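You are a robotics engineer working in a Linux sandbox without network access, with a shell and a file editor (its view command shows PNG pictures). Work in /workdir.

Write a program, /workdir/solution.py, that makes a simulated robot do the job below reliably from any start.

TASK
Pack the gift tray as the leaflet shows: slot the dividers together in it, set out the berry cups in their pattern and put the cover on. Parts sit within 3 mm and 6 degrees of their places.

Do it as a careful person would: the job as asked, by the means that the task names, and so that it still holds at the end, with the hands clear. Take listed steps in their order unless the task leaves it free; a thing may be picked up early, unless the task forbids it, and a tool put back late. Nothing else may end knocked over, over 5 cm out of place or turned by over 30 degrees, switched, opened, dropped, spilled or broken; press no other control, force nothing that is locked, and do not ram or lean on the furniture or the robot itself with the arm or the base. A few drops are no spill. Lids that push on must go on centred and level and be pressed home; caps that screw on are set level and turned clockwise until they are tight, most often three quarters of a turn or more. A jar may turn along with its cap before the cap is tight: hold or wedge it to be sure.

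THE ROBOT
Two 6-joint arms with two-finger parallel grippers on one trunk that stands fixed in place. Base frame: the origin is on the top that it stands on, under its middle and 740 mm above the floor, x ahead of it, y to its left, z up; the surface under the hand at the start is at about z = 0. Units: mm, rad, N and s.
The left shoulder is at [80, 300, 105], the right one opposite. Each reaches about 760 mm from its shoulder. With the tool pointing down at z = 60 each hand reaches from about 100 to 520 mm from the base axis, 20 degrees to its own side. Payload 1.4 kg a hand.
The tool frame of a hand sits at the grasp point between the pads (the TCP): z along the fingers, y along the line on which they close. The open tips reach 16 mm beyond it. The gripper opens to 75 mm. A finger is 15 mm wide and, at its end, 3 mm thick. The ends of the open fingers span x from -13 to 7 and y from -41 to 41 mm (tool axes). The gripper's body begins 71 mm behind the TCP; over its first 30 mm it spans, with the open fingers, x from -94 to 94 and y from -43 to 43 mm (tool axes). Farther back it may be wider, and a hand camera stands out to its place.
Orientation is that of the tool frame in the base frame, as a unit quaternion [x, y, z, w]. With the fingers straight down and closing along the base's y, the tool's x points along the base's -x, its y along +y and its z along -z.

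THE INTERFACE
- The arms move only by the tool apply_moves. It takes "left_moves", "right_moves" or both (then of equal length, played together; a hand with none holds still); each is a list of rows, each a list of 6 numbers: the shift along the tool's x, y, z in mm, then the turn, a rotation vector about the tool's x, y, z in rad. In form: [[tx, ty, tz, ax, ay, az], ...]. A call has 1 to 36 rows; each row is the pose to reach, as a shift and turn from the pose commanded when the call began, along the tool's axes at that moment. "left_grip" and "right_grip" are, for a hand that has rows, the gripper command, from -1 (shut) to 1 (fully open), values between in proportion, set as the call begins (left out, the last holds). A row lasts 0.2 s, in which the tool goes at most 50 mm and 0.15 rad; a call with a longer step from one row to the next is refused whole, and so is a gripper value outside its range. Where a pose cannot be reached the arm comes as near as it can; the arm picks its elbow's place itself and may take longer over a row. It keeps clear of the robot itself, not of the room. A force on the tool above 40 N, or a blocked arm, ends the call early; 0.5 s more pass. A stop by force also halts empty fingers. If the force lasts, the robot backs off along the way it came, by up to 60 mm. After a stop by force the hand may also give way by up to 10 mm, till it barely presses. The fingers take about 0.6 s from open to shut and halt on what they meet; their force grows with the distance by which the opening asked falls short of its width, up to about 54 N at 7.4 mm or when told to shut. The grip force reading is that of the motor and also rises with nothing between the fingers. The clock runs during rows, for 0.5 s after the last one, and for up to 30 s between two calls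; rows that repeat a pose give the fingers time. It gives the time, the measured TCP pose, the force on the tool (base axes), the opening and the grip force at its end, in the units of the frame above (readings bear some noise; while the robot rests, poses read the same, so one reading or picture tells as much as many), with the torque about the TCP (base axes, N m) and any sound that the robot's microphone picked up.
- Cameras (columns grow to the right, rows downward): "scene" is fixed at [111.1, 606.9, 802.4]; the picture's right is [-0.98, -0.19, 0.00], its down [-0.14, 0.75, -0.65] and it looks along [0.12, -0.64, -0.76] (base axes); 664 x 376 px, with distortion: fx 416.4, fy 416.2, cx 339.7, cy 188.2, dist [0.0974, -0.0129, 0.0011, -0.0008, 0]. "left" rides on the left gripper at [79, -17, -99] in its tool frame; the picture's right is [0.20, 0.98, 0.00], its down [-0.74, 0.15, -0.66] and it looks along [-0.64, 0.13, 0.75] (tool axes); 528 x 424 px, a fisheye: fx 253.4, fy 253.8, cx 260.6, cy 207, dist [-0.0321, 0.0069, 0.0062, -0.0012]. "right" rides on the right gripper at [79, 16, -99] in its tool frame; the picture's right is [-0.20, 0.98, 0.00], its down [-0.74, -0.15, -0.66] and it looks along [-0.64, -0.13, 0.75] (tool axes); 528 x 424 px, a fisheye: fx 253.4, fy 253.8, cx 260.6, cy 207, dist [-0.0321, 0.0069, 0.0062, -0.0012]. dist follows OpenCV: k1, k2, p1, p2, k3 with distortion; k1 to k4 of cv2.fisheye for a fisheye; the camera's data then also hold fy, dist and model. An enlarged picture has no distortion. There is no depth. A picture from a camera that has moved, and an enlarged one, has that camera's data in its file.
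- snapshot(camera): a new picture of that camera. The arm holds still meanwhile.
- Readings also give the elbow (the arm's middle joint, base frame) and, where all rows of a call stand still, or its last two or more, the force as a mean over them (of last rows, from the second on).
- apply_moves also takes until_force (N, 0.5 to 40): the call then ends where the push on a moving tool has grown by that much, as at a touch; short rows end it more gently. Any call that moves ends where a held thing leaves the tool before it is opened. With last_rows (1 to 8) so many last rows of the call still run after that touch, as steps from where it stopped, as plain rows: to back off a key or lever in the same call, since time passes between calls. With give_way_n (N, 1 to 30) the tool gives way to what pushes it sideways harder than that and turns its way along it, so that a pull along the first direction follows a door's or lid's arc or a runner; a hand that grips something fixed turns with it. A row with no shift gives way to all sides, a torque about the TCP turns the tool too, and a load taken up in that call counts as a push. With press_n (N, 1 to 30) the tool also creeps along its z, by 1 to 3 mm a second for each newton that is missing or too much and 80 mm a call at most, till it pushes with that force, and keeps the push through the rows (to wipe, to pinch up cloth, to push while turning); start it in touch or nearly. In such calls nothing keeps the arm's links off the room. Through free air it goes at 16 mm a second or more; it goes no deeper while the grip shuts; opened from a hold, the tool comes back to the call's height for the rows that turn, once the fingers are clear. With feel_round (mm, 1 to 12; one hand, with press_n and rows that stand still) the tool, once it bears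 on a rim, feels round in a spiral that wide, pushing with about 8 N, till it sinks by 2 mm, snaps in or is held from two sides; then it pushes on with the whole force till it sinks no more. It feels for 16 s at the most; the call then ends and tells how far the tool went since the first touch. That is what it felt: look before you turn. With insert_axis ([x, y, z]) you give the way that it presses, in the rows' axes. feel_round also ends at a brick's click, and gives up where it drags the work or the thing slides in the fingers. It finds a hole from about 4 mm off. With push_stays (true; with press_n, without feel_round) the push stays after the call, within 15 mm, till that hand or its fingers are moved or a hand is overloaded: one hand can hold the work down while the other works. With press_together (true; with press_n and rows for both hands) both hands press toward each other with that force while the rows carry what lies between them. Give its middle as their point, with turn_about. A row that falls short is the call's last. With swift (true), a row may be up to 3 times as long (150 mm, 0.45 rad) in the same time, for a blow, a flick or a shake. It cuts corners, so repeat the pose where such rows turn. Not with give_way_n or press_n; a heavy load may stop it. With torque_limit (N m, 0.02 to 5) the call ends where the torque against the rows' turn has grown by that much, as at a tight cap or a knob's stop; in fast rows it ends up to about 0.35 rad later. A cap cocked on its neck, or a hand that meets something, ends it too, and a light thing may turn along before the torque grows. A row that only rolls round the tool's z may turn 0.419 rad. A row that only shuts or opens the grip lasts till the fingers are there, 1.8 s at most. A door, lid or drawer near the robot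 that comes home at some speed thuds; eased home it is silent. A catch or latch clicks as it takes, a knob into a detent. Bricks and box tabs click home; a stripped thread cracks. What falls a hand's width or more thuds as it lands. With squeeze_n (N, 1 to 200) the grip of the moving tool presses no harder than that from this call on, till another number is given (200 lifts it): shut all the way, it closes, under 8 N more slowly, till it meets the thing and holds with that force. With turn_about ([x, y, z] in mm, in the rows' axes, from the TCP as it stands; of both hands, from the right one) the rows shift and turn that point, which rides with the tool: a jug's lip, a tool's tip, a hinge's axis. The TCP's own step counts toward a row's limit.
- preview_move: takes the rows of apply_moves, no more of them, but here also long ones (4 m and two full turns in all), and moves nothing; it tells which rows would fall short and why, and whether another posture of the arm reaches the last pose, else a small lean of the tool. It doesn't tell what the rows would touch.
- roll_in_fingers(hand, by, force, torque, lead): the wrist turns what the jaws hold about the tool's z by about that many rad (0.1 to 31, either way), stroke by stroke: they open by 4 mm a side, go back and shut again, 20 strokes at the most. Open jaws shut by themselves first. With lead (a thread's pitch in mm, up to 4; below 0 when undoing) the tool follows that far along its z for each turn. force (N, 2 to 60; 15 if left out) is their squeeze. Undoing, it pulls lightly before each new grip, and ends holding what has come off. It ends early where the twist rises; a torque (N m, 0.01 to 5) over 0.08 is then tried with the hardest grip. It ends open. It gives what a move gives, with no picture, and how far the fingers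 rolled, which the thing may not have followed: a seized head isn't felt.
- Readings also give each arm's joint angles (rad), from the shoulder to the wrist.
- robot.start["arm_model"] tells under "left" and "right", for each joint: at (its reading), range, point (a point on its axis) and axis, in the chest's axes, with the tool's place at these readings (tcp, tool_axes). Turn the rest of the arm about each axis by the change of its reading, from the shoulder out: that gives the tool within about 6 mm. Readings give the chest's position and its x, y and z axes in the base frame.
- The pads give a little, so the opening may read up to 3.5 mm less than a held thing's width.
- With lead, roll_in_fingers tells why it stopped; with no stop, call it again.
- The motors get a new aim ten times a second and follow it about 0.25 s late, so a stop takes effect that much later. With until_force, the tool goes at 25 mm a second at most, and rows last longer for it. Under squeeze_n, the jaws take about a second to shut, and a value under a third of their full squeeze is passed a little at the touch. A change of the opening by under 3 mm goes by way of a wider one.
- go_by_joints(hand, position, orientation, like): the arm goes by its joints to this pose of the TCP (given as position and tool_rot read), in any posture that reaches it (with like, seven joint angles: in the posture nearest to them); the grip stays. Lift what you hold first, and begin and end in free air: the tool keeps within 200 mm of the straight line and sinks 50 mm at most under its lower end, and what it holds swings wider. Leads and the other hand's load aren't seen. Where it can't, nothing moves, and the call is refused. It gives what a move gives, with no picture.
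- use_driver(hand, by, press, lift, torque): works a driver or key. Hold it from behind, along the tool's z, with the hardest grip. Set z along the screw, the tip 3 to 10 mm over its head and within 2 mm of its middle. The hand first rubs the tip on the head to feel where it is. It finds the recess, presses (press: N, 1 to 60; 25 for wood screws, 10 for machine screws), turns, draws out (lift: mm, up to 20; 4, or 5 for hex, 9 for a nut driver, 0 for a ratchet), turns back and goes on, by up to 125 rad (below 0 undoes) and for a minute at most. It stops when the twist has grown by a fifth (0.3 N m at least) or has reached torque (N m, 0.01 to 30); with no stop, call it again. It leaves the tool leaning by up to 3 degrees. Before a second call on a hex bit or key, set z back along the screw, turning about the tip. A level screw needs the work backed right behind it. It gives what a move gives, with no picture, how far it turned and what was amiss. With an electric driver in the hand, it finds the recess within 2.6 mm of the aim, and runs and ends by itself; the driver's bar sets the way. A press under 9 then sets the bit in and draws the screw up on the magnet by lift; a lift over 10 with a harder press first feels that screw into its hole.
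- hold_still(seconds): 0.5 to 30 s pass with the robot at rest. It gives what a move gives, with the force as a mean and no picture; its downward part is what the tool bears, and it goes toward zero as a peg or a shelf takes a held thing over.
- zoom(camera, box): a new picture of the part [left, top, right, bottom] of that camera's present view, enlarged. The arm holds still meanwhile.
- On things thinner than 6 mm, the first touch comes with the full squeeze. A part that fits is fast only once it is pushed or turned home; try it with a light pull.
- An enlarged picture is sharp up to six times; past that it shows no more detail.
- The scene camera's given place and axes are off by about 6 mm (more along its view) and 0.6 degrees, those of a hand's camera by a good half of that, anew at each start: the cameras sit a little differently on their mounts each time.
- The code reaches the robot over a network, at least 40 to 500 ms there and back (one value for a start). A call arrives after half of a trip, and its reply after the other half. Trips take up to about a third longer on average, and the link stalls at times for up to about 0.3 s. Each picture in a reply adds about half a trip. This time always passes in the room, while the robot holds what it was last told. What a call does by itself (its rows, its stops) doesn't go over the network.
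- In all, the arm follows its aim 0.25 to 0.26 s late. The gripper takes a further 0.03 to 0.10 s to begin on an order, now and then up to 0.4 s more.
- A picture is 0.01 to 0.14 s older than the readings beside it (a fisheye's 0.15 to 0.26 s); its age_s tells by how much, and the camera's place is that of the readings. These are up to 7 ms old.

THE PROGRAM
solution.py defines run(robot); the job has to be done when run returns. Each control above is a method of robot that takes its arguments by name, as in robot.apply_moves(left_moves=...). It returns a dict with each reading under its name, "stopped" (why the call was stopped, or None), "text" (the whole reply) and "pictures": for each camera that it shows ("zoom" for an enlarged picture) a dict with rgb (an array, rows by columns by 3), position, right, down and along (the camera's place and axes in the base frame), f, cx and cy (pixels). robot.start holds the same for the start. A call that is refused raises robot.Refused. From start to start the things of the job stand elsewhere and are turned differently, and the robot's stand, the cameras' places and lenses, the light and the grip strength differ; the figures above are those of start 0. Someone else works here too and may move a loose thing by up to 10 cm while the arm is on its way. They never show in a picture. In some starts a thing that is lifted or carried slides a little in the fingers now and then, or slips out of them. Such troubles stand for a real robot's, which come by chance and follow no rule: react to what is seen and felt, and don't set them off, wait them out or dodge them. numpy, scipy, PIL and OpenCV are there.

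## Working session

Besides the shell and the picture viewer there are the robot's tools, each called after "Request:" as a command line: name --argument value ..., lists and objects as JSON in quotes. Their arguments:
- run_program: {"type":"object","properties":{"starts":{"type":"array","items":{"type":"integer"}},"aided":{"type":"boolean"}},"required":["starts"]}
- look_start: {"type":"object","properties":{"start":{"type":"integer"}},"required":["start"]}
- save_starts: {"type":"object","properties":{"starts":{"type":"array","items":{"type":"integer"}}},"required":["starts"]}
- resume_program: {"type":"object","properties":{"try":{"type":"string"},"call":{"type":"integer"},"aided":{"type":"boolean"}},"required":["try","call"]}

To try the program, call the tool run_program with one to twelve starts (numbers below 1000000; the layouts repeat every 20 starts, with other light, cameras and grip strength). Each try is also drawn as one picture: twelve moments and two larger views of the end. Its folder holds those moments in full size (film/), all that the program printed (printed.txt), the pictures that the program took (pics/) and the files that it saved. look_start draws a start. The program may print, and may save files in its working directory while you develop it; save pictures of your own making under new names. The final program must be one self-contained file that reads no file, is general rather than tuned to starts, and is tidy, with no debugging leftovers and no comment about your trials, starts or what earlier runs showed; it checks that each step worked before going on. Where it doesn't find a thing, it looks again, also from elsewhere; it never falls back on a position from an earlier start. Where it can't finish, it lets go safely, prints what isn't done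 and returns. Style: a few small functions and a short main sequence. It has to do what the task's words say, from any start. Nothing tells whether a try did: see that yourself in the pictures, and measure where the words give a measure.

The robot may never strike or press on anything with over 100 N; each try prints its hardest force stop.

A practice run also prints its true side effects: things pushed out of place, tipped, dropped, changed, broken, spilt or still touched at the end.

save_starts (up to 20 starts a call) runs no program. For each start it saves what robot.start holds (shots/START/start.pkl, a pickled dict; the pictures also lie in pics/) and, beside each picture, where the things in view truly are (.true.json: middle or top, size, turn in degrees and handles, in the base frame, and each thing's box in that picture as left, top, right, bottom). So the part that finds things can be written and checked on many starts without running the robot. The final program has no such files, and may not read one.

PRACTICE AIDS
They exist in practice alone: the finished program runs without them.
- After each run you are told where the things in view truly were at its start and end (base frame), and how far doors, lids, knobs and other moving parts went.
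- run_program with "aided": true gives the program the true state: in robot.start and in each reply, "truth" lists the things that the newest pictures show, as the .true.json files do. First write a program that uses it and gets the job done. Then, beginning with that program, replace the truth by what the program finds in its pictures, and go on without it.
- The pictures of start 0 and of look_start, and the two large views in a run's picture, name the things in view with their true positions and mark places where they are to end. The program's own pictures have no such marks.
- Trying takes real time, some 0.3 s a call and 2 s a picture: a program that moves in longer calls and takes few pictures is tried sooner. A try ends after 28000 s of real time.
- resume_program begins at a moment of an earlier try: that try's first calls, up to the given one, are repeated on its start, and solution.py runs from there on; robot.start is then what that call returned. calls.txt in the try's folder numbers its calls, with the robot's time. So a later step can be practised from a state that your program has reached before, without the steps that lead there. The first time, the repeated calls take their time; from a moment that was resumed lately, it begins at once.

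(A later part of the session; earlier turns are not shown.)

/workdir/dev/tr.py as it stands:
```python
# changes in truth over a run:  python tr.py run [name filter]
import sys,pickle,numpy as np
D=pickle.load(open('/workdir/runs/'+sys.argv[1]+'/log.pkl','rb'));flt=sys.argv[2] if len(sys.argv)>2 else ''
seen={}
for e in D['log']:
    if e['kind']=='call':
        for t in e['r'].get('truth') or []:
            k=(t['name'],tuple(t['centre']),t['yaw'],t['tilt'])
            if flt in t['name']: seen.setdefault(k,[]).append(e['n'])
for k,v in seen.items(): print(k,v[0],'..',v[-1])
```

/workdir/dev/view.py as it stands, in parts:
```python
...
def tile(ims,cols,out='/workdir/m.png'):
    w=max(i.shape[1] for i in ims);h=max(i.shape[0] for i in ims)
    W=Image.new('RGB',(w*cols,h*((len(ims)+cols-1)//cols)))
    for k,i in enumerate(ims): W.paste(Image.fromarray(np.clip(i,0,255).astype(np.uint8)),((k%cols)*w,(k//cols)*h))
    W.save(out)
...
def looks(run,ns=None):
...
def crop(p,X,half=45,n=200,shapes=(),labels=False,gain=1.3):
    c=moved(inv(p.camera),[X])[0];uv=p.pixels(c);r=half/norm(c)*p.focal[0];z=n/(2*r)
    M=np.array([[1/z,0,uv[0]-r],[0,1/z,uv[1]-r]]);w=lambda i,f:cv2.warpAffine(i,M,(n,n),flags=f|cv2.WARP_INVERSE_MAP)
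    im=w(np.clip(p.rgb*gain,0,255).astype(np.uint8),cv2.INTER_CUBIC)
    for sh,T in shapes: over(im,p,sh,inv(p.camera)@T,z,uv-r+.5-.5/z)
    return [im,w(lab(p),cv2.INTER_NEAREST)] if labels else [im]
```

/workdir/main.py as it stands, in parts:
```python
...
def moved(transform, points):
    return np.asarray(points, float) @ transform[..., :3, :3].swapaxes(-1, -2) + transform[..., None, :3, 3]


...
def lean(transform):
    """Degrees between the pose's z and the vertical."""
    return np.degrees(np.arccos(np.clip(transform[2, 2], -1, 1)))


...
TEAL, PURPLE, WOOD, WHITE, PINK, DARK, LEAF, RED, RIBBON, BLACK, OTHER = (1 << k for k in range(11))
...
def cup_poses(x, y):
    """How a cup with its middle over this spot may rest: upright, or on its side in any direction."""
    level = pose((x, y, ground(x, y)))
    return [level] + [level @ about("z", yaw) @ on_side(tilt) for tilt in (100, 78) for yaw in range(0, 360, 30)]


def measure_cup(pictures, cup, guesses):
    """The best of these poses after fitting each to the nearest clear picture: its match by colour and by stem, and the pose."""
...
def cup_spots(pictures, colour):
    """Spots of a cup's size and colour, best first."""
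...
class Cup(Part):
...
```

```bash
cd /workdir; cat dev/lg.sh; cat dev/x4.py; cat dev/foot.py; cat dev/mk.py
```

```text
#!/bin/bash
# usage: lg.sh run [grep pattern] [from] [to]
cut -c1-5,17-215 /workdir/runs/$1/log.txt | sed 's/  */ /g; s/\[ /[/g; s/ \]/]/g; s/-0\. /0 /g; s/\. / /g; s/\.\]/]/g; s/est-true/e-t/; s/shares/sh/; s/share/sh/' | grep -E "${2:-.}" | awk -F'[][ ]' -v a=${3:-0} -v b=${4:-99999} '{n=$2+0} n>=a && n<=b'
# experiment (starts >= 1000): let go of some cups and of the cover over the tray
import os as _os
_put0 = put
def trial(robot):
    start = int(_os.getcwd().split('start')[-1]); rng = np.random.RandomState(start); count = [0]; when = set(rng.choice(9, 3, replace=False))
    def put1(bench, arm, goals):
        part = arm.load
        if hasattr(part, 'dropped') or isinstance(part, Strip) or not bench.tray.covers(bench.tray.place @ goals.poses[0]): return _put0(bench, arm, goals)
        part.dropped = True; count[0] += 1
        if isinstance(part, Cup) and count[0] - 1 not in when: return _put0(bench, arm, goals)
        goal = bench.tray.place @ goals.poses[goal_costs(bench, arm, part, goals, arm.hold, inv(part.in_hand)).argmin()]
        d = gap(goal, part.place)
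        back = rng.uniform(12, 70) if isinstance(part, Cup) else rng.uniform(10, 150)
        at = pose(-unit(d[:3] * (1, 1, 0)) * back + (0, 0, part.HOVER + rng.uniform(0, 15))) @ goal
        say('DROP', part.name, round(back), v6(at).round())
        bench.travel(arm, arm.solve((at @ inv(part.in_hand))[None])[0][0])
        arm.grip(50); arm.grip(0, 10)
        check_grip(arm)
    if start >= 1000: globals()['put'] = put1
    _run(robot)


# ================= development logging
import pickle as _pickle, time as _time, traceback as _tb
np.set_printoptions(linewidth=200, precision=2, suppress=True)
LOG = []; _lines = open('log.txt', 'w'); _state = dict(n=0, t=0, t0=_time.time())
def say(*a):
    print('[%3d %5.0f %4.0f]' % (_state['n'], _state['t'], _time.time() - _state['t0']), *a, file=_lines, flush=True)
def v6(T): return vector6(T) * [1, 1, 1, 57.296, 57.296, 57.296]
class Spy:
    def __init__(s, r): s._r = r; s.start = r.start; s.Refused = r.Refused; s.truth = None
    def __getattr__(s, name):
        def call(**kw):
            _state['n'] += 1
            t0 = _time.time(); r = getattr(s._r, name)(**kw); _state['in ' + name] = _state.get('in ' + name, 0) + _time.time() - t0
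            _state['t'] = r.get('time_s', _state['t'])
            if r.get('truth'): s.truth = r['truth']
            LOG.append(dict(kind='call', n=_state['n'], name=name, kw=kw, r={k: v for k, v in r.items() if k not in ('pictures', 'text')}))
            odd = [l for l in r['text'].split('\n') if 'reach' in l or 'sound' in l or 'heard' in l]
            if r['stopped'] or odd: say('!!', name, r['stopped'], odd)
            return r
        return call
_look = Arm.look
def _logged_look(s, *a, **k):
    before = s.tool; pre = dict(errors=s.errors.copy(), cov=s.cov.astype(np.float32))
    p, place = _look(s, *a, **k); p.n = _state['n']; _state['width'] = s.width
    LOG.append(dict(kind='look', n=p.n, side=s.side, camera=p.camera, tool=s.tool, lens=s.lens, width=s.width, joints=s.joints, slack=s.slack, share=max(p.shares),
                    stand=s.stand, cast=s.cast.copy(), truth=s.robot.truth, tray=place, **pre))
    say('  look', s.side[0], 'shares %.2f %.2f' % tuple(p.shares), 'jump', gap(s.tool, before) * [1, 1, 1, 57.3, 57.3, 57.3], 'at', s.tool[:3, 3].round(), 'tray', v6(place)[[0, 1, 5]], _true(a[0])[:28] if p.shares[1] else '')
    return p, place
Arm.look = _logged_look
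def _wrap(owner, name, after=None, before=None):
    f = getattr(owner, name) if owner else globals()[name]
    def g(*a, **k):
        if before: before(*a, **k)
        try: r = f(*a, **k)
        except Failed as e:
            if not hasattr(e, 'said'): e.said = 1; say('FAILED', e)
            raise
        if after: after(r, *a, **k)
        return r
    setattr(owner, name, g) if owner else globals().__setitem__(name, g)
def _fp(r, picture, shape, guess, frame, cov, reaches):
    _state['share'] = r[1][-1]; _state['shares'] = r[1]
_wrap(None, 'fit_pose', _fp)
_wrap(None, 'measure_cup', lambda r, *a: _state.update(score=r[0]))
def _true(part):
    t = _state['spy'].truth
    if not t: return ''
    m = moved(part.place, [(0, 0, {Tray: 28.5, Strip: 14, Cup: 25, Cover: 44}[type(part)])])[0] + _state.get('o', 0)
    t = [x for x in t if {Tray: 'gift tray', Strip: 'strip', Cup: 'cup', Cover: 'cover'}[type(part)] in x['name'] and 'board' not in x['name']]
    if not t: return ''
    x = min(t, key=lambda x: norm(x['centre'] - m)); return 'est-true %s tilt %s yaw %s' % (m - x['centre'], x['tilt'], x['yaw'])
def _rec(kind, s, picture, ok):
    LOG.append(dict(kind=kind, n=getattr(picture, 'n', 0), name=s.name, place=s.place, in_hand=s.in_hand, ok=ok))
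def _m(r, s, picture, *a):
    _rec('measure', s, picture, r)
    if not isinstance(s, Tray) or not r or norm(s.place[:3, 3] - _state.get('tr', 0)) > 0.7: _state.update(tr=s.place[:3, 3]) if isinstance(s, Tray) else 0; say('  measure', s.name, r, 'share %.2f' % _state['share'], ('score %.2f' % _state['score']) if isinstance(s, Cup) else '', v6(s.place), _true(s))
_wrap(Part, 'measure', _m)
def _h(r, s, picture, tool, slip):
    s.place = tool @ s.in_hand; _rec('hand', s, picture, r)
    say('  inhand', 'share', np.round(_state['shares'], 2), 'w %.1f' % _state['width'], v6(DOWN @ s.in_hand), 'place', v6(s.place), _true(s))
_wrap(Part, 'measure_in_hand', _h)
_wrap(None, 'pick', before=lambda b, m, w: say('PICK', m.part.name, v6(m.part.place).round(), len(m.goals.poses), 'goals cost %.0f' % m.cost, m.arm.side, '' if m.grip is m.part.GRIP else 'OTHERGRIP', '' if np.allclose(m.grasp @ m.in_hand, np.eye(4), atol=1e-3) else 'ROLLED', 'tilt %.0f' % (180 - lean(m.part.place @ m.turn @ m.grasp))))
_wrap(None, 'put', before=lambda b, a, g: say('PUT', a.load.name, len(g.poses), a.side, 'tilt %.0f' % (180 - lean(a.tool))))
_wrap(None, 'fit_in', after=lambda r, b, n, g: say('DONE', n, g[:2, 3], '%.2f' % min(p.miss(b.tray.place @ g) for p in b.parts if p.name == n)))
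_wrap(None, 'inspect', after=lambda r, b, j: say('INSPECT', r))
_wrap(None, 'lower', after=lambda r, b, a, g: r or say('NOT HOME %.1f' % a.load.miss(b.tray.place @ g)))
_wrap(None, 'find_lost', after=lambda r, b, p: say('found', [(q.name[:6], q.place[:2, 3].round().astype(int).tolist(), round(lean(q.place))) if not q.lost else q.name + ' LOST' for q in b.parts[4:]] if any(q.lost for q in b.parts) or _state['n'] < 50 else 'all'))
_run = globals().get('run')
def run(robot):
    try:
        _state['spy'] = Spy(robot)
        for t in robot.start.get('truth', []):
            if 'strip' in t['name'] and t['centre'][0] > 300 and 'o' not in _state: _state['o'] = np.array([290. if t['centre'][0] in (430, 475) else 240., t['centre'][1], 0])
        globals().get('trial', _run)(_state['spy'])
    except Exception:
        say(_tb.format_exc()); print(_tb.format_exc()[-600:])
    say('END cpu %.0f' % _time.process_time(), {k: round(v) for k, v in _state.items() if k.startswith('in ')})
    _pickle.dump(dict(log=LOG, start={k: v for k, v in robot.start.items() if k != 'pictures'}), open('log.pkl', 'wb'))
def _sf(r, s, pictures, known):
    LOG.append(dict(kind='find', ns=[p.n for p in pictures], n=_state['n'], name=s.name, place=s.place, lost=s.lost, before=_state['before'], others=_state['others']))
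    say('FIND', s.name, 'lost' if s.lost else 'ok', 'lean %.0f' % lean(s.place), v6(s.place).round(1), _true(s))
_wrap(Strip, 'find', _sf, lambda s, p, k: _state.update(before=s.place, others=FURNITURE[2:-3] + _state['bench'].others(s)))
_wrap(None, 'find_lost', before=lambda b, p: _state.update(bench=b))
_wrap(None, 'thread', after=lambda r, b, a, g: say('THREAD', r, 'looks', sum(e['kind'] == 'look' and e['n'] > _state['th'] for e in LOG)), before=lambda *a: _state.update(th=_state['n']))
_wrap(None, 'shove', before=lambda b, c: say('SHOVE', v6(c.place).round()))
_wrap(None, 'uncover', before=lambda *a: say('UNCOVER'))
_wrap(None, 'hand_over', before=lambda *a: say('HANDOVER'))
import glob,sys
src=''.join(open(f).read() for f in sorted(glob.glob('/workdir/src/*.py')))
open('/workdir/main.py','w').write(src)
if len(sys.argv)>1:
    foot='' if sys.argv[1]=='final' else open('/workdir/dev/foot.py').read()+''.join(open('/workdir/dev/'+a).read() for a in sys.argv[1:] if a!='dev')
    open('/workdir/solution.py','w').write(src+foot)
```

```bash
cd /workdir; dev/lg.sh 027_start1020 'found|FIND|PICK|PUT|DROP|SHOVE|UNCOVER|HANDOVER|THREAD|DONE|FAILED|NOT HOME|INSPECT|!!|END' | cut -c1-220 | head -80; ls runs/027_start1020 | head -30
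```

```text
[28 found [('cover', [107, 251], 1), ('dark c', [194, -279], 100), ('white ', [130, -148], 0), ('pink c', [20, -166], 0), ('white ', [-152, -50], 0), ('pink c', [-134, -208], 0), ('white ', [87, -389], 
[28 PICK gold divider [-30 255 12 0 0 90] 2 goals cost 17 left tilt 11
[39 !! apply_moves stopped in row 6 (left hand): the held thing left the tool; the commanded pose is now the measured one []
[41 FAILED the gold divider is not in the hand
[47 FIND gold divider ok lean 128 [-33.3 255.1 30.3 -96.4 -96.5 46.5] e-t [-0.27 0.16 -0.35] tilt 128 yaw -90.0
[47 found [('cover', [108, 257], 0), ('dark c', [194, -279], 100), ('white ', [130, -148], 0), ('pink c', [20, -166], 0), ('white ', [-152, -50], 0), ('pink c', [-134, -208], 0), ('white ', [87, -389], 
[47 PICK cover [108 257 13 0 0 0] 56 goals cost 167 left tilt 15
[57 PUT cover 56 left tilt 14
[79 PICK gold divider [-33 255 30 -96 -96 47] 2 goals cost inf left tilt 125
[79 FAILED no hand can reach the gold divider
[85 FIND gold divider ok lean 128 [-33.4 255.1 30.4 -96.5 -96.5 46.5] e-t [-0.38 0.15 0.71] tilt 128 yaw -90.0
[85 found all
[85 PICK gold divider [-33 255 30 -97 -96 47] 2 goals cost inf left tilt 125
[85 FAILED no hand can reach the gold divider
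[91 FIND gold divider ok lean 128 [-33.4 255.1 30.3 -96.5 -96.5 46.6] e-t [-0.35 0.15 0.63] tilt 128 yaw -90.0
[91 found all
[91 PICK gold divider [-33 255 30 -97 -96 47] 2 goals cost inf left tilt 125
[91 FAILED no hand can reach the gold divider
[97 FIND gold divider ok lean 128 [-33.4 255.1 30.4 -96.5 -96.5 46.5] e-t [-0.38 0.13 0.73] tilt 128 yaw -90.0
[97 found all
[97 PICK gold divider [-33 255 30 -96 -96 46] 2 goals cost inf left tilt 125
[97 FAILED no hand can reach the gold divider
[103 FIND gold divider ok lean 129 [-33.4 255.1 30.5 -96.6 -96.5 46.5] e-t [-0.36 0.12 0.73] tilt 128 yaw -90.0
[103 found all
[103 PICK gold divider [-33 255 30 -97 -97 46] 2 goals cost inf left tilt 125
[103 FAILED no hand can reach the gold divider
[109 FIND gold divider ok lean 129 [-33.5 255.1 30.4 -96.6 -96.5 46.4] e-t [-0.4 0.15 0.62] tilt 128 yaw -90.0
[109 found all
[109 PICK gold divider [-33 255 30 -97 -97 46] 2 goals cost inf left tilt 125
[109 FAILED no hand can reach the gold divider
[115 FIND gold divider ok lean 129 [-33.4 255.1 30.2 -96.6 -96.5 46.4] e-t [-0.37 0.14 0.5] tilt 128 yaw -90.0
[115 found all
[115 PICK gold divider [-33 255 30 -97 -97 46] 2 goals cost inf left tilt 125
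[115 FAILED no hand can reach the gold divider
[121 FIND gold divider ok lean 129 [-33.4 255.1 30.4 -96.6 -96.6 46.4] e-t [-0.37 0.13 0.64] tilt 128 yaw -90.0
[121 found all
[121 PICK gold divider [-33 255 30 -97 -97 46] 2 goals cost inf left tilt 125
[121 FAILED no hand can reach the gold divider
[127 FIND gold divider ok lean 129 [-33.5 255.1 30.4 -96.6 -96.6 46.4] e-t [-0.42 0.12 0.63] tilt 128 yaw -90.0
[127 found all
[127 PICK gold divider [-33 255 30 -97 -97 46] 2 goals cost inf left tilt 125
[127 FAILED no hand can reach the gold divider
[133 FIND gold divider ok lean 129 [-33.4 255.1 30.3 -96.6 -96.5 46.4] e-t [-0.34 0.11 0.6] tilt 128 yaw -90.0
[133 found all
[133 PICK gold divider [-33 255 30 -97 -97 46] 2 goals cost inf left tilt 125
[133 FAILED no hand can reach the gold divider
[139 FIND gold divider ok lean 129 [-33.4 255.1 30.3 -96.6 -96.6 46.4] e-t [-0.35 0.08 0.57] tilt 128 yaw -90.0
[139 found all
[139 PICK gold divider [-33 255 30 -97 -97 46] 2 goals cost inf left tilt 125
[139 FAILED no hand can reach the gold divider
[145 FIND gold divider ok lean 129 [-33.4 255.1 30.2 -96.6 -96.6 46.4] e-t [-0.37 0.1 0.5] tilt 128 yaw -90.0
[145 found all
[145 PICK gold divider [-33 255 30 -97 -97 46] 2 goals cost inf left tilt 125
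[145 FAILED no hand can reach the gold divider
[145 FAILED the gold divider is not in its place
[146 END cpu 172 {'in go_by_joints': 3, 'in apply_moves': 286, 'in snapshot': 98}
calls.txt
film
film.png
log.pkl
log.txt
pics
printed.txt
solution.py
```

```bash
cd /workdir; cat dev/vw.py; cat dev/view.py | head -80; dev/lg.sh 027_start1020 . 28 48 | cut -c1-200; python dev/tr.py 027_start1020 gold | head -20
```

```text
# python vw.py run n1 n2 ... : crops around the measured/held part with overlay + labels
from view import *
def part_of(e):
    n=e['name']
    s=Cup(n,dict(d=DARK,w=WHITE,p=PINK)[n[0]]) if 'cup' in n else Strip(n,GOLD if 'gold' in n else WHITE,(0,0)) if 'div' in n else Cover()
    s.place=e['place'];s.shape=s.shapes[0];return s
if __name__=='__main__':
    run=sys.argv[1];ns=[int(a) for a in sys.argv[2:]]
    L=pickle.load(open('/workdir/runs/'+run+'/log.pkl','rb'))['log'];P={p.n:p for p in looks(run,ns)};ims=[]
    for n in ns:
        e=next(e for e in L if e['kind'] in('hand','measure') and e['n']==n and e['name']!='tray');s=part_of(e)
        c=isinstance(s,Cup)
        a=crop(P[n],moved(s.place,[(0,0,25 if c else 20)])[0],50 if c else 110,260,[(s.shape,s.place)],True)
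        cv2.putText(a[0],str(n),(3,14),0,.5,(255,255,0));ims+=a
    tile(ims,4 if len(ns)<5 else 6)
import sys,pickle,glob,json,os
sys.path.insert(0,'/workdir')
from main import *
from PIL import Image
np.set_printoptions(linewidth=200,precision=2,suppress=True)
PAL={TEAL:(0,150,150),PURPLE:(130,0,220),WOOD:(200,160,60),WHITE:(255,255,255),PINK:(255,150,200),DARK:(120,50,0),LEAF:(0,220,0),RED:(255,0,0),RIBBON:(255,0,130),BLACK:(0,0,0),OTHER:(100,100,255)}
def lab(p):
    o=np.zeros(p.labels.shape+(3,),np.uint8)
    for k,c in PAL.items(): o[p.labels==k]=c
    o[p.hidden>0]=o[p.hidden>0]//3+40;return o
def tile(ims,cols,out='/workdir/m.png'):
    w=max(i.shape[1] for i in ims);h=max(i.shape[0] for i in ims)
    W=Image.new('RGB',(w*cols,h*((len(ims)+cols-1)//cols)))
    for k,i in enumerate(ims): W.paste(Image.fromarray(np.clip(i,0,255).astype(np.uint8)),((k%cols)*w,(k//cols)*h))
    W.save(out)
def over(im,p,shape,seen,z=1,off=(0,0),reach=2):
    P,n,i,o=shape.outline(p,seen)
    if not len(P): return im
    uv=p.pixels(moved(seen,P));d=p.edges(uv,n,i,o,reach,shape.by_light)
    for u,e in zip(uv,d): cv2.circle(im,tuple(np.round((u-off+.5)*z-.5).astype(int)),0 if z<2 else 1,(255,0,0) if np.isnan(e) else (0,255,0) if abs(e)<1.2 else (255,255,0),-1)
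    return im
def big(p,z=1): return np.ascontiguousarray(cv2.resize(np.clip(p.rgb,0,255).astype(np.uint8),None,fx=z,fy=z,interpolation=cv2.INTER_CUBIC))
def rawpic(f):
    p=json.load(open(f[:-4]+'.json'));p['rgb']=np.array(Image.open(f).convert('RGB'));return p
def looks(run,ns=None):
    run=run if '/' in run else '/workdir/runs/'+run
    out=[]
    L=pickle.load(open(run+'/log.pkl','rb'))['log'];F=sorted((f for f in glob.glob(run+'/pics/*.png') if '/000_' not in f),key=lambda f:int(os.path.basename(f).split('_')[0]))
    N=[e['n'] for e in L if e['kind']=='call' and e['name'] in ('snapshot','zoom')];F=dict(zip(N,F[len(F)-len(N):]))
    for e in L:
        if e['kind']=='look' and (ns is None or e['n'] in ns):
            p=Picture(rawpic(F[e['n']]),e['cast'].copy());hide_gripper(p,e['lens'],e['width'])
            p.camera=e['camera'];p.e=e;p.n=e['n'];p.share=e['share'];out.append(p)
    return out
def mosaic(P,z=0,xr=(500,-400),yr=(900,-800),res=2):
    x,y=np.meshgrid(np.arange(xr[0],xr[1],-res),np.arange(yr[0],yr[1],-res),indexing='ij');X=np.stack([x,y,x*0+z],-1);S=0;W=1e-12
    for p in P:
        uv=p.pixels(moved(inv(p.camera),X.reshape(-1,3))).reshape(*x.shape,2).astype(np.float32)
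        w=(p.labels_at(uv)>0)*(200/norm(X-p.camera[:3,3],axis=-1))**10
        S=S+cv2.remap(p.rgb,uv,None,cv2.INTER_LINEAR)*w[...,None];W=W+w[...,None]
    o=np.ascontiguousarray(np.clip(S/W*1.3,0,255).astype(np.uint8))
    for v in range(-800,901,100):
        c=int((yr[0]-v)/res);cv2.line(o,(c,0),(c,8),(255,0,0));cv2.putText(o,str(v),(c-14,20),0,.35,(255,0,0))
        c=int((xr[0]-v)/res);cv2.line(o,(0,c),(8,c),(255,0,0));cv2.putText(o,str(v),(10,c+4),0,.35,(255,0,0))
    return o
def truth(s):
    T={}
    for f in glob.glob(f'/workdir/shots/{s%20}/pics/*.true.json'):
        for t in json.load(open(f))['things']: T[tuple(t['centre'])]=t
    o=np.array(max(c for c in T if 'strip' in T[c]['name']))*(1,1,0)-(185,0,0)
    return o,[dict(t,at=np.array(c)-o) for c,t in T.items()]
def crop(p,X,half=45,n=200,shapes=(),labels=False,gain=1.3):
    c=moved(inv(p.camera),[X])[0];uv=p.pixels(c);r=half/norm(c)*p.focal[0];z=n/(2*r)
    M=np.array([[1/z,0,uv[0]-r],[0,1/z,uv[1]-r]]);w=lambda i,f:cv2.warpAffine(i,M,(n,n),flags=f|cv2.WARP_INVERSE_MAP)
    im=w(np.clip(p.rgb*gain,0,255).astype(np.uint8),cv2.INTER_CUBIC)
    for sh,T in shapes: over(im,p,sh,inv(p.camera)@T,z,uv-r+.5-.5/z)
    return [im,w(lab(p),cv2.INTER_NEAREST)] if labels else [im]
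[28 look r sh 0.46 0.73 jump [-0.38 -1.32 0.87 -0.09 -0.1 -0.04] at [144 -384 162] tray [-0.04 -0.78 -0.01] 
[28 measure cover True sh 0.78 [106.64 250.68 12.33 0.5 0.63 0.89] e-t [-2.88 -4.7 0.33] tilt 0 yaw -90.0
[28 found [('cover', [107, 251], 1), ('dark c', [194, -279], 100), ('white ', [130, -148], 0), ('pink c', [20, -166], 0), ('white ', [-152, -50], 0), ('pink c', [-134, -208], 0), ('white ', [87, -389]
[28 PICK gold divider [-30 255 12 0 0 90] 2 goals cost 17 left tilt 11
[32 look l sh 0.60 0.50 jump [0.02 -0.05 0.31 -0.13 -0.08 0.07] at [-30 264 124] tray [-0.26 -0.03 -0.03] e-t [-0.04 -0.78 -0.5]
[32 measure gold divider True sh 0.64 [-28.71 254.74 11.94 0.75 -0.66 -89.78] e-t [1.07 -0.27 -0.06] tilt 0 yaw -90.0
[32 measure cover True sh 0.85 [108.83 256.81 13.03 0.29 0.16 0.07] e-t [-1.05 1.59 1.03] tilt 0 yaw -90.0
[34 look l sh 0.53 0.72 jump [-0.5 0.02 -0.39 -0.06 -0.01 0] at [-32 266 73] tray [-0.14 0.18 -0.07] e-t [-0.26 -0.03 -0.5]
[34 measure gold divider True sh 0.73 [-29.66 254.94 12.12 0.17 0.1 -90.02] e-t [0.32 -0.1 0.12] tilt 0 yaw -90.0
[34 measure cover True sh 0.82 [108.3 257.21 12.65 0.17 0.07 0.22] e-t [-1.65 2.08 0.65] tilt 0 yaw -90.0
[39 !! apply_moves stopped in row 6 (left hand): the held thing left the tool; the commanded pose is now the measured one []
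[41 FAILED the gold divider is not in the hand
[43 look l sh 0.59 0.77 jump [0.09 -0.68 0.65 -0.28 -0.22 -0.25] at [-39 249 166] tray [0.12 0.26 -0.03] e-t [-0.14 0.18 -0.5]
[45 look l sh 0.68 0.72 jump [-0.16 0.36 -0.09 0.07 0.07 0.04] at [-36 280 162] tray [-0.31 0.56 0.02] e-t [0.12 0.26 -0.5]
[47 look l sh 0.41 0.78 jump [-0.63 -0.71 -0.2 -0.01 0.21 0.06] at [-49 236 165] tray [-0.18 0.3 0.08] e-t [-0.31 0.56 -0.5]
[47 FIND gold divider ok lean 128 [-33.3 255.1 30.3 -96.4 -96.5 46.5] e-t [-0.27 0.16 -0.35] tilt 128 yaw -90.0
[47 found [('cover', [108, 257], 0), ('dark c', [194, -279], 100), ('white ', [130, -148], 0), ('pink c', [20, -166], 0), ('white ', [-152, -50], 0), ('pink c', [-134, -208], 0), ('white ', [87, -389]
[47 PICK cover [108 257 13 0 0 0] 56 goals cost 167 left tilt 15
```

```bash
cd /workdir; python dev/vw.py 027_start1020 43 45 47 81 83 85
```

```text
Traceback (most recent call last):
  File "/workdir/dev/vw.py", line 11, in <module>
    e=next(e for e in L if e['kind'] in('hand','measure') and e['n']==n and e['name']!='tray');s=part_of(e)
StopIteration
```

```bash
cd /workdir/dev; cat > t70.py <<'E'
from view import *
P=looks('027_start1020',[43,45,47,81,83,85])
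ims=[]
for p in P: ims+=crop(p,np.array([-35,255,25.]),110,330)
tile(ims,3)
E
python t70.py; cat tr.py; python tr.py 027_start1020 strip | head
```

```text
# changes in truth over a run:  python tr.py run [name filter]
import sys,pickle,numpy as np
D=pickle.load(open('/workdir/runs/'+sys.argv[1]+'/log.pkl','rb'));flt=sys.argv[2] if len(sys.argv)>2 else ''
seen={}
for e in D['log']:
    if e['kind']=='call':
        for t in e['r'].get('truth') or []:
            k=(t['name'],tuple(t['centre']),t['yaw'],t['tilt'])
            if flt in t['name']: seen.setdefault(k,[]).append(e['n'])
for k,v in seen.items(): print(k,v[0],'..',v[-1])
('divider strip', (215.0, 235.0, 26.0), -90.0, 0) 1 .. 146
('divider strip', (260.0, 235.0, 26.0), -90.0, 0) 1 .. 38
('divider strip', (430.0, -20.0, 26.0), -90.0, 0) 1 .. 146
('divider strip', (475.0, -20.0, 26.0), -90.0, 0) 1 .. 146
('divider strip', (246.0, 235.0, 22.0), -90.0, 128) 39 .. 54
('divider strip', (246.0, 235.0, 21.0), -90.0, 128) 55 .. 146
```

View /workdir/m.png

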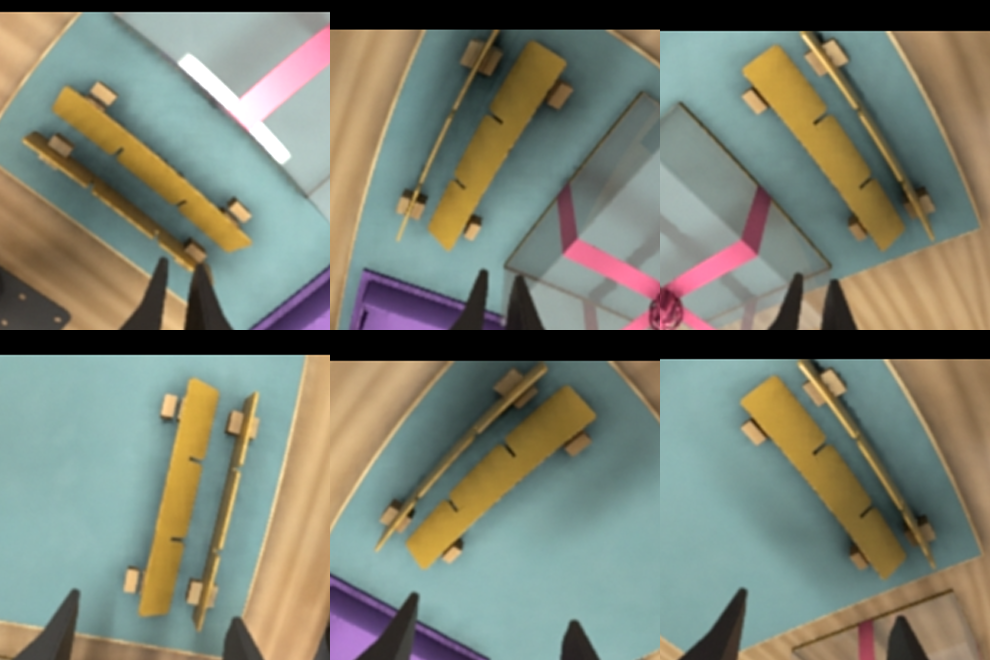

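```bash
cd /workdir; for s in 1001 1005 1006; do echo == $s; dev/lg.sh 027_start$s 'found|FIND|PICK|DROP|SHOVE|UNCOVER|FAILED|NOT HOME|INSPECT|!!|END' | awk '/DROP/{f=1} f' | cut -c1-150 | uniq -f1 | head -28; done
```

```text
== 1001
[183 DROP white cup 25 [55 -24 78 0 0 45]
[193 found all
[193 PICK white cup [56 -22 41 -77 77 64] 238 goals cost 128 left OTHERGRIP tilt 10
[206 FAILED the hand does not get to the white cup
[206 SHOVE [56 -26 41 -78 -76 -65]
[206 FAILED no hand can reach the white cup
[206 PICK white cup [56 -26 41 -78 -76 -65] 240 goals cost 128 left OTHERGRIP tilt 0
[231 PICK white cup [-145 405 24 137 2 -115] 840 goals cost 56 left tilt 40
[248 NOT HOME 3.6
[259 PICK white cup [-118 410 0 0 0 0] 24 goals cost 8 left tilt 10
[282 PICK white cup [98 -409 0 0 0 0] 24 goals cost 17 right tilt 20
[316 PICK white cup [170 -362 12 0 0 0] 24 goals cost 13 right tilt 20
[340 PICK pink cup [-151 -75 0 0 0 0] 24 goals cost 8 left tilt 10
[360 PICK pink cup [-71 -274 12 0 0 -0] 24 goals cost 9 left tilt 0
[374 DROP pink cup 46 [-59 12 82 0 0 -45]
[384 found all
[384 PICK pink cup [-54 77 41 66 83 -56] 24 goals cost inf left tilt 30
[384 FAILED no hand can reach the pink cup
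[390 found all
[390 SHOVE [-51 36 41 -74 78 62]
[390 FAILED no hand can reach the pink cup
[390 PICK pink cup [-51 36 41 -74 78 62] 24 goals cost inf left tilt 30
[390 FAILED no hand can reach the pink cup
[396 found all
[396 PICK pink cup [-50 80 41 78 76 -65] 24 goals cost inf left tilt 30
[396 FAILED no hand can reach the pink cup
[402 found all
[402 SHOVE [-57 36 41 -60 86 51]
== 1005
[217 DROP white cup 24 [62 -24 72 0 0 45]
[228 found all
[228 PICK white cup [60 -25 41 -76 77 64] 24 goals cost inf left tilt 30
[228 FAILED no hand can reach the white cup
[234 found all
[234 SHOVE [61 -23 41 -75 77 63]
[234 FAILED no hand can reach the white cup
[234 PICK white cup [61 -23 41 -75 77 63] 24 goals cost inf left tilt 30
[234 FAILED no hand can reach the white cup
[240 found all
[240 PICK white cup [61 -24 41 -75 77 63] 24 goals cost inf left tilt 30
[240 FAILED no hand can reach the white cup
[246 found all
[246 SHOVE [61 16 41 79 75 -66]
[246 FAILED no hand can reach the white cup
[246 PICK white cup [61 16 41 79 75 -66] 24 goals cost inf left tilt 30
[246 FAILED no hand can reach the white cup
[252 found all
[252 PICK white cup [60 -26 41 -77 77 64] 24 goals cost inf left tilt 30
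[252 FAILED no hand can reach the white cup
[258 found all
[258 SHOVE [61 -23 41 -75 78 63]
[258 FAILED no hand can reach the white cup
[258 PICK white cup [61 -23 41 -75 78 63] 24 goals cost inf left tilt 30
[258 FAILED no hand can reach the white cup
[264 found all
[264 PICK white cup [60 -27 32 -60 60 75] 24 goals cost inf left tilt 52
[264 FAILED no hand can reach the white cup
== 1006
[165 DROP dark cup 40 [-36 18 83 0 0 45]
[175 found [('cover', [96, 311], 1), 'dark cup LOST', ('white ', [7, -232], 0), ('pink c', [-108, -227], 0), ('white ', [-96, -320], 0), ('pink c', [1
[206 found all
[206 PICK dark cup [-40 10 41 119 34 -100] 24 goals cost inf left tilt 30
[206 FAILED no hand can reach the dark cup
[213 found [('cover', [96, 311], 1), 'dark cup LOST', ('white ', [7, -232], 0), ('pink c', [-108, -227], 0), ('white ', [-96, -320], 0), ('pink c', [1
[219 found all
[219 SHOVE [-41 15 41 115 40 -97]
[219 FAILED no hand can reach the dark cup
[219 PICK dark cup [-41 15 41 115 40 -97] 24 goals cost inf left tilt 30
[219 FAILED no hand can reach the dark cup
[225 found [('cover', [96, 311], 1), 'dark cup LOST', ('white ', [7, -232], 0), ('pink c', [-108, -227], 0), ('white ', [-96, -320], 0), ('pink c', [1
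[256 found all
[256 PICK dark cup [-45 3 41 115 40 -97] 206 goals cost 106 left OTHERGRIP tilt 0
[260 FAILED something has been moved
[266 found all
[266 PICK dark cup [-50 16 41 103 54 -87] 208 goals cost 114 left OTHERGRIP tilt 10
[275 FAILED the hand does not get to the dark cup
[275 PICK dark cup [-50 16 41 46 -92 39] 208 goals cost 156 left OTHERGRIP tilt 21
[284 FAILED the hand does not get to the dark cup
[284 PICK dark cup [-51 14 41 48 -91 40] 208 goals cost 100 left OTHERGRIP tilt 10
[289 FAILED something has been moved
[289 SHOVE [-40 12 41 34 -96 28]
[289 FAILED no hand can reach the dark cup
[289 PICK dark cup [-40 12 41 34 -96 28] 24 goals cost inf left tilt 130
[289 FAILED no hand can reach the dark cup
[295 found [('cover', [96, 311], 1), 'dark cup LOST', ('white ', [7, -232], 0), ('pink c', [-108, -227], 0), ('white ', [-96, -320], 0), ('pink c', [1
[301 found all
```

```bash
cd /workdir; for s in 1001 1005 1006 1009 1013 1016 1019; do echo == $s; dev/lg.sh 027_start$s 'DROP' | cut -c1-100; python dev/tr.py 027_start$s cup | awk -F'[(), ]+' '{print}' | grep -vE ', 0\) ' | awk '{n=$NF-$(NF-2)} n>=5' | cut -c1-120 | head -12; done
```

```text
== 1001
[183 DROP white cup 25 [55 -24 78 0 0 45]
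[374 DROP pink cup 46 [-59 12 82 0 0 -45]
('berry cup', (347.0, 181.0, 38.0), 43.0, 78) 185 .. 217
('berry cup', (121.0, 584.0, 21.0), 136.0, 78) 228 .. 238
('berry cup', (239.0, 239.0, 36.0), -175.0, 98) 376 .. 433
== 1005
[217 DROP white cup 24 [62 -24 72 0 0 45]
('berry cup', (349.0, 131.0, 38.0), 0.0, 78) 219 .. 277
== 1006
[165 DROP dark cup 40 [-36 18 83 0 0 45]
('berry cup', (228.0, 76.0, 38.0), 136.0, 78) 167 .. 355
('berry cup', (228.0, 76.0, 37.0), 136.0, 78) 273 .. 283
== 1009
[242 DROP white cup 64 [-78 -60 77 0 0 45]
('berry cup', (235.0, 72.0, 42.0), -93.0, 65) 244 .. 309
== 1013
[260 DROP white cup 12 [-51 -11 80 0 0 45]
[329 DROP pink cup 12 [46 50 73 0 0 45]
[392 DROP pink cup 21 [70 -73 78 0 0 45]
('berry cup', (119.0, -77.0, 19.0), 54.0, 100) 1 .. 452
('berry cup', (342.0, 26.0, 38.0), -145.0, 78) 394 .. 452
== 1016
[233 DROP white cup 53 [56 -53 74 0 0 -45]
[372 DROP pink cup 56 [87 -105 83 0 0 45]
[436 DROP pink cup 35 [-37 -87 80 0 0 135]
[538 DROP cover 44 [13 42 86 0 0 90]
('berry cup', (434.0, -348.0, 19.0), -177.0, 100) 1 .. 414
('berry cup', (242.0, -42.0, 32.0), 173.0, 100) 439 .. 455
== 1019
[172 DROP white cup 60 [-58 50 83 0 0 -135]
[211 DROP white cup 50 [44 -45 69 0 0 -45]
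('berry cup', (349.0, 21.0, 38.0), 73.0, 78) 213 .. 269
```

```bash
cd /workdir/dev; cat > t71.py <<'E'
from view import *
cases=[('1001',[189,191,193],(56,-3)),('1001',[380,382,384],(-54,57)),('1005',[224,226,228],(60,-3)),('1006',[171,173,175],(-57,0))]
ims=[]
for s,ns,xy in cases:
    for p in looks('027_start'+s,ns): ims+=crop(p,np.array([*xy,37.]),60,250)
tile(ims,6)
E
python t71.py; cd ..; for s in 1009 1013 1019; do echo == $s; dev/lg.sh 027_start$s 'found|FIND|PICK|DROP|SHOVE|UNCOVER|FAILED|NOT HOME|INSPECT|!!|END' | awk '/DROP/{f=1} f' | cut -c1-120 | uniq -f1 | head -18; done
```

```text
== 1009
[242 DROP white cup 64 [-78 -60 77 0 0 45]
[252 found all
[252 PICK white cup [-78 -58 41 3 100 -3] 24 goals cost inf left tilt 30
[252 FAILED no hand can reach the white cup
[258 found all
[258 PICK white cup [-77 -60 32 -3 78 3] 252 goals cost 127 right tilt 37
[264 FAILED something is in the way of the white cup
[264 PICK white cup [-77 -56 32 18 77 28] 24 goals cost inf left tilt 59
[264 FAILED no hand can reach the white cup
[271 found all
[271 PICK white cup [-82 -63 32 -4 78 5] 24 goals cost inf left tilt 52
[271 FAILED no hand can reach the white cup
[277 found all
[277 SHOVE [-80 -57 32 2 78 -2]
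[277 FAILED no hand can reach the white cup
[277 PICK white cup [-80 -57 32 2 78 -2] 24 goals cost inf left tilt 52
[277 FAILED no hand can reach the white cup
[283 found all
== 1013
[260 DROP white cup 12 [-51 -11 80 0 0 45]
[271 found all
[271 PICK white cup [-53 -5 17 0 0 0] 24 goals cost 21 left tilt 10
[291 PICK white cup [156 -396 0 0 0 -0] 24 goals cost 10 right tilt 0
[316 PICK pink cup [-142 -66 0 0 0 0] 24 goals cost 9 left tilt 0
[329 DROP pink cup 12 [46 50 73 0 0 45]
[339 found all
[339 PICK pink cup [49 52 17 0 0 -0] 24 goals cost 24 left tilt 0
[359 PICK pink cup [-4 -327 12 0 0 0] 24 goals cost 11 right tilt 20
[380 PICK pink cup [183 -201 12 0 0 -0] 24 goals cost 13 right tilt 10
[392 DROP pink cup 21 [70 -73 78 0 0 45]
[403 found all
[403 PICK pink cup [41 -38 41 52 90 -43] 24 goals cost inf left tilt 30
[403 FAILED no hand can reach the pink cup
[409 found all
[409 SHOVE [42 -37 41 54 89 -45]
[409 FAILED no hand can reach the pink cup
[409 PICK pink cup [42 -37 41 54 89 -45] 24 goals cost inf left tilt 30
== 1019
[172 DROP white cup 60 [-58 50 83 0 0 -135]
[182 found all
[182 PICK white cup [-55 58 17 0 0 0] 24 goals cost 19 left tilt 0
[201 PICK white cup [0 -206 12 0 0 -0] 24 goals cost 11 left tilt 20
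[211 DROP white cup 50 [44 -45 69 0 0 -45]
[221 found all
[221 PICK white cup [34 -59 32 -1 78 1] 24 goals cost inf left tilt 52
[221 FAILED no hand can reach the white cup
[227 found all
[227 SHOVE [34 -58 32 -1 78 1]
[227 FAILED no hand can reach the white cup
[227 PICK white cup [34 -58 32 -1 78 1] 24 goals cost inf left tilt 52
[227 FAILED no hand can reach the white cup
[233 found all
[233 PICK white cup [34 -56 32 0 78 0] 248 goals cost 132 right tilt 32
[237 FAILED something has been moved
[237 SHOVE [48 -58 32 22 75 23]
[237 FAILED no hand can reach the white cup
```

View /workdir/m.png

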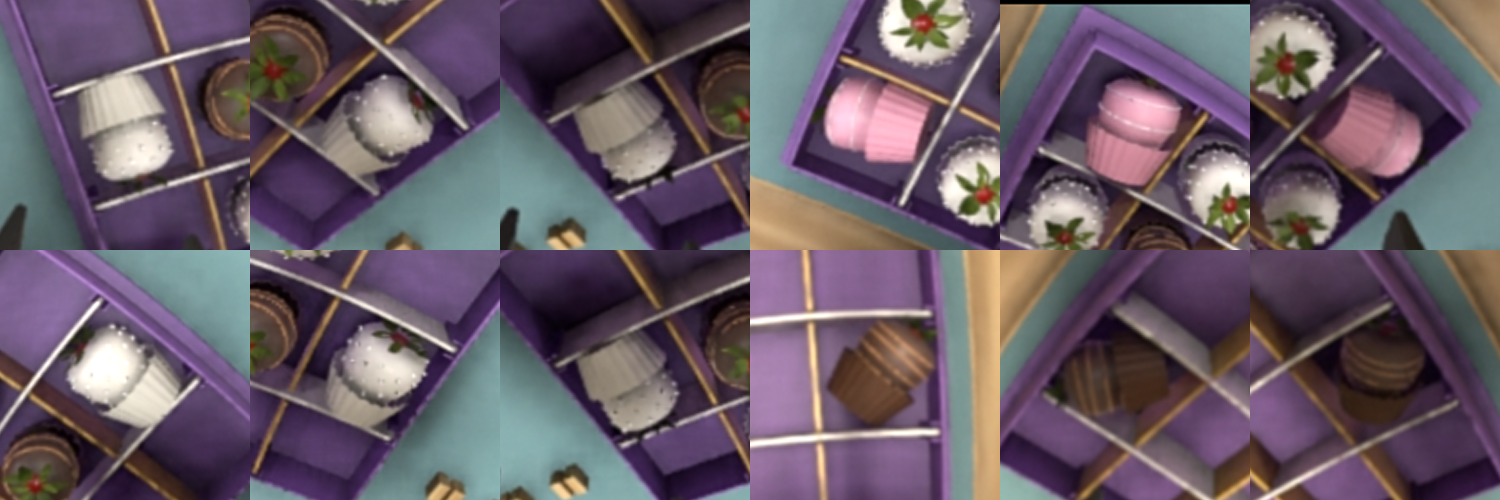

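```bash
cd /workdir/dev; cat > t72.py <<'E'
# lying cups in cells: accuracy of finding (triples of looks) and of the single-picture check
from view import *
import main,time
CASES=[('1001',WHITE,186,205),('1001',PINK,377,433),('1005',WHITE,220,277),('1006',DARK,168,272),('1009',WHITE,245,309),('1013',PINK,395,452),('1019',WHITE,214,269)]
def load():
    out=[]
    for s,col,a,b in CASES:
        P=looks('027_start'+s,range(a,b+1))
        T=next(t for p in P for t in p.e['truth'] if 'cup' in t['name'] and t['tilt']>40 and t['centre'][2]>34)
        o=next(np.array([290. if t['centre'][0] in (430,475) else 240.,t['centre'][1],0]) for t in pickle.load(open(f'/workdir/runs/027_start{s}/log.pkl','rb'))['start']['truth'] if 'strip' in t['name'] and t['centre'][0]>300)
        out.append((s,col,P,np.array(T['centre'])-o,T))
    return out
if __name__=='__main__':
  ims=[]
  for s,col,P,c,T in load():
    cup=Cup('c',col);print(s,c,T['tilt'],len(P))
    for k in range(0,min(len(P)-2,9),3):
        pics=P[k:k+3];spots=cup_spots(pics,col)
        if not len(spots): print('   no spots');continue
        spot=min(spots,key=lambda q:norm(q[:2]-c[:2]));t0=time.time()
        sc,st,place=measure_cup(pics,cup,cup_poses(*spot[:2]))
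        print('   spot',spot-c,'score %.2f %.2f'%(sc,st),'err',moved(place,[(0,0,25)])[0]-c,'lean %.0f dir %.0f'%(lean(place),np.degrees(np.arctan2(place[1,2],place[0,2]))),'t %.1f'%(time.time()-t0))
        if k==0:
            for p in pics: ims+=crop(p,c,45,180,[(cup.shapes[0],place)],True)
  tile(ims,6)
E
python t72.py
```

```text
1001 [57.  1. 38.] 78 5
   spot [-1. -1.  1.] score 0.68 0.00 err [-1.    1.95 -1.52] lean 100 dir 90 t 0.4
1001 [-51.  59.  36.] 98 27
   spot [-1.  1.  3.] score 0.76 0.00 err [ 2.28 -5.98  0.48] lean 100 dir -77 t 0.4
   spot [-1.  1.  3.] score 0.71 0.00 err [0.76 1.41 0.48] lean 100 dir 87 t 0.4
   spot [-1.  1.  3.] score 0.72 0.00 err [ 0.63 -3.59  0.48] lean 100 dir -92 t 0.4
1005 [59.  1. 38.] 78 27
   spot [ 1. -5.  1.] score 0.69 1.00 err [ 1.69 -0.93 -1.52] lean 100 dir 89 t 0.4
   spot [ 1. -1.  1.] score 0.68 1.00 err [ 2.19  0.25 -1.52] lean 100 dir 89 t 0.4
   spot [ 1. -1.  1.] score 0.68 1.00 err [ 2.27  0.09 -1.52] lean 100 dir 88 t 0.4
1006 [-62.  -4.  38.] 78 48
   spot [6. 8. 1.] score 0.49 0.00 err [10.76 -0.04 -1.52] lean 100 dir -58 t 0.4
   spot [6. 8. 1.] score 0.55 0.00 err [ 8.78  8.05 -1.52] lean 100 dir 26 t 0.4
   spot [10.  4.  1.] score 0.58 0.00 err [ 1.43  1.08 -0.38] lean 78 dir -150 t 0.4
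1009 [-55. -58.  42.] 65 28
   spot [-5.  2. -3.] score 0.76 1.00 err [ 1.63 -1.45 -5.52] lean 100 dir -4 t 0.4
   spot [-5.  2. -3.] score 0.74 1.00 err [ 2.11 -0.54 -4.38] lean 78 dir 4 t 0.4
   spot [-1.  6. -3.] score 0.68 0.00 err [ 4.34  2.55 -4.38] lean 78 dir -2 t 0.4
1013 [ 52. -54.  38.] 78 27
   spot [ 4. -6.  1.] score 0.70 0.00 err [ 0.87 -5.7  -1.52] lean 100 dir -60 t 0.4
   spot [ 4. -6.  1.] score 0.67 0.00 err [ 1.83 -5.26 -1.52] lean 100 dir -62 t 0.4
   spot [ 4. -6.  1.] score 0.67 0.00 err [ 2.52 -3.44 -1.52] lean 100 dir 120 t 0.4
1019 [ 59. -59.  38.] 78 25
   spot [-3.  3.  1.] score 0.70 0.00 err [-0.18  0.8  -0.38] lean 78 dir 2 t 0.4
   spot [-3.  3.  1.] score 0.76 0.00 err [-0.19  1.59 -0.38] lean 78 dir 1 t 0.4
   spot [-3.  3.  1.] score 0.72 0.00 err [-0.07  3.   -0.38] lean 78 dir 0 t 0.4
```

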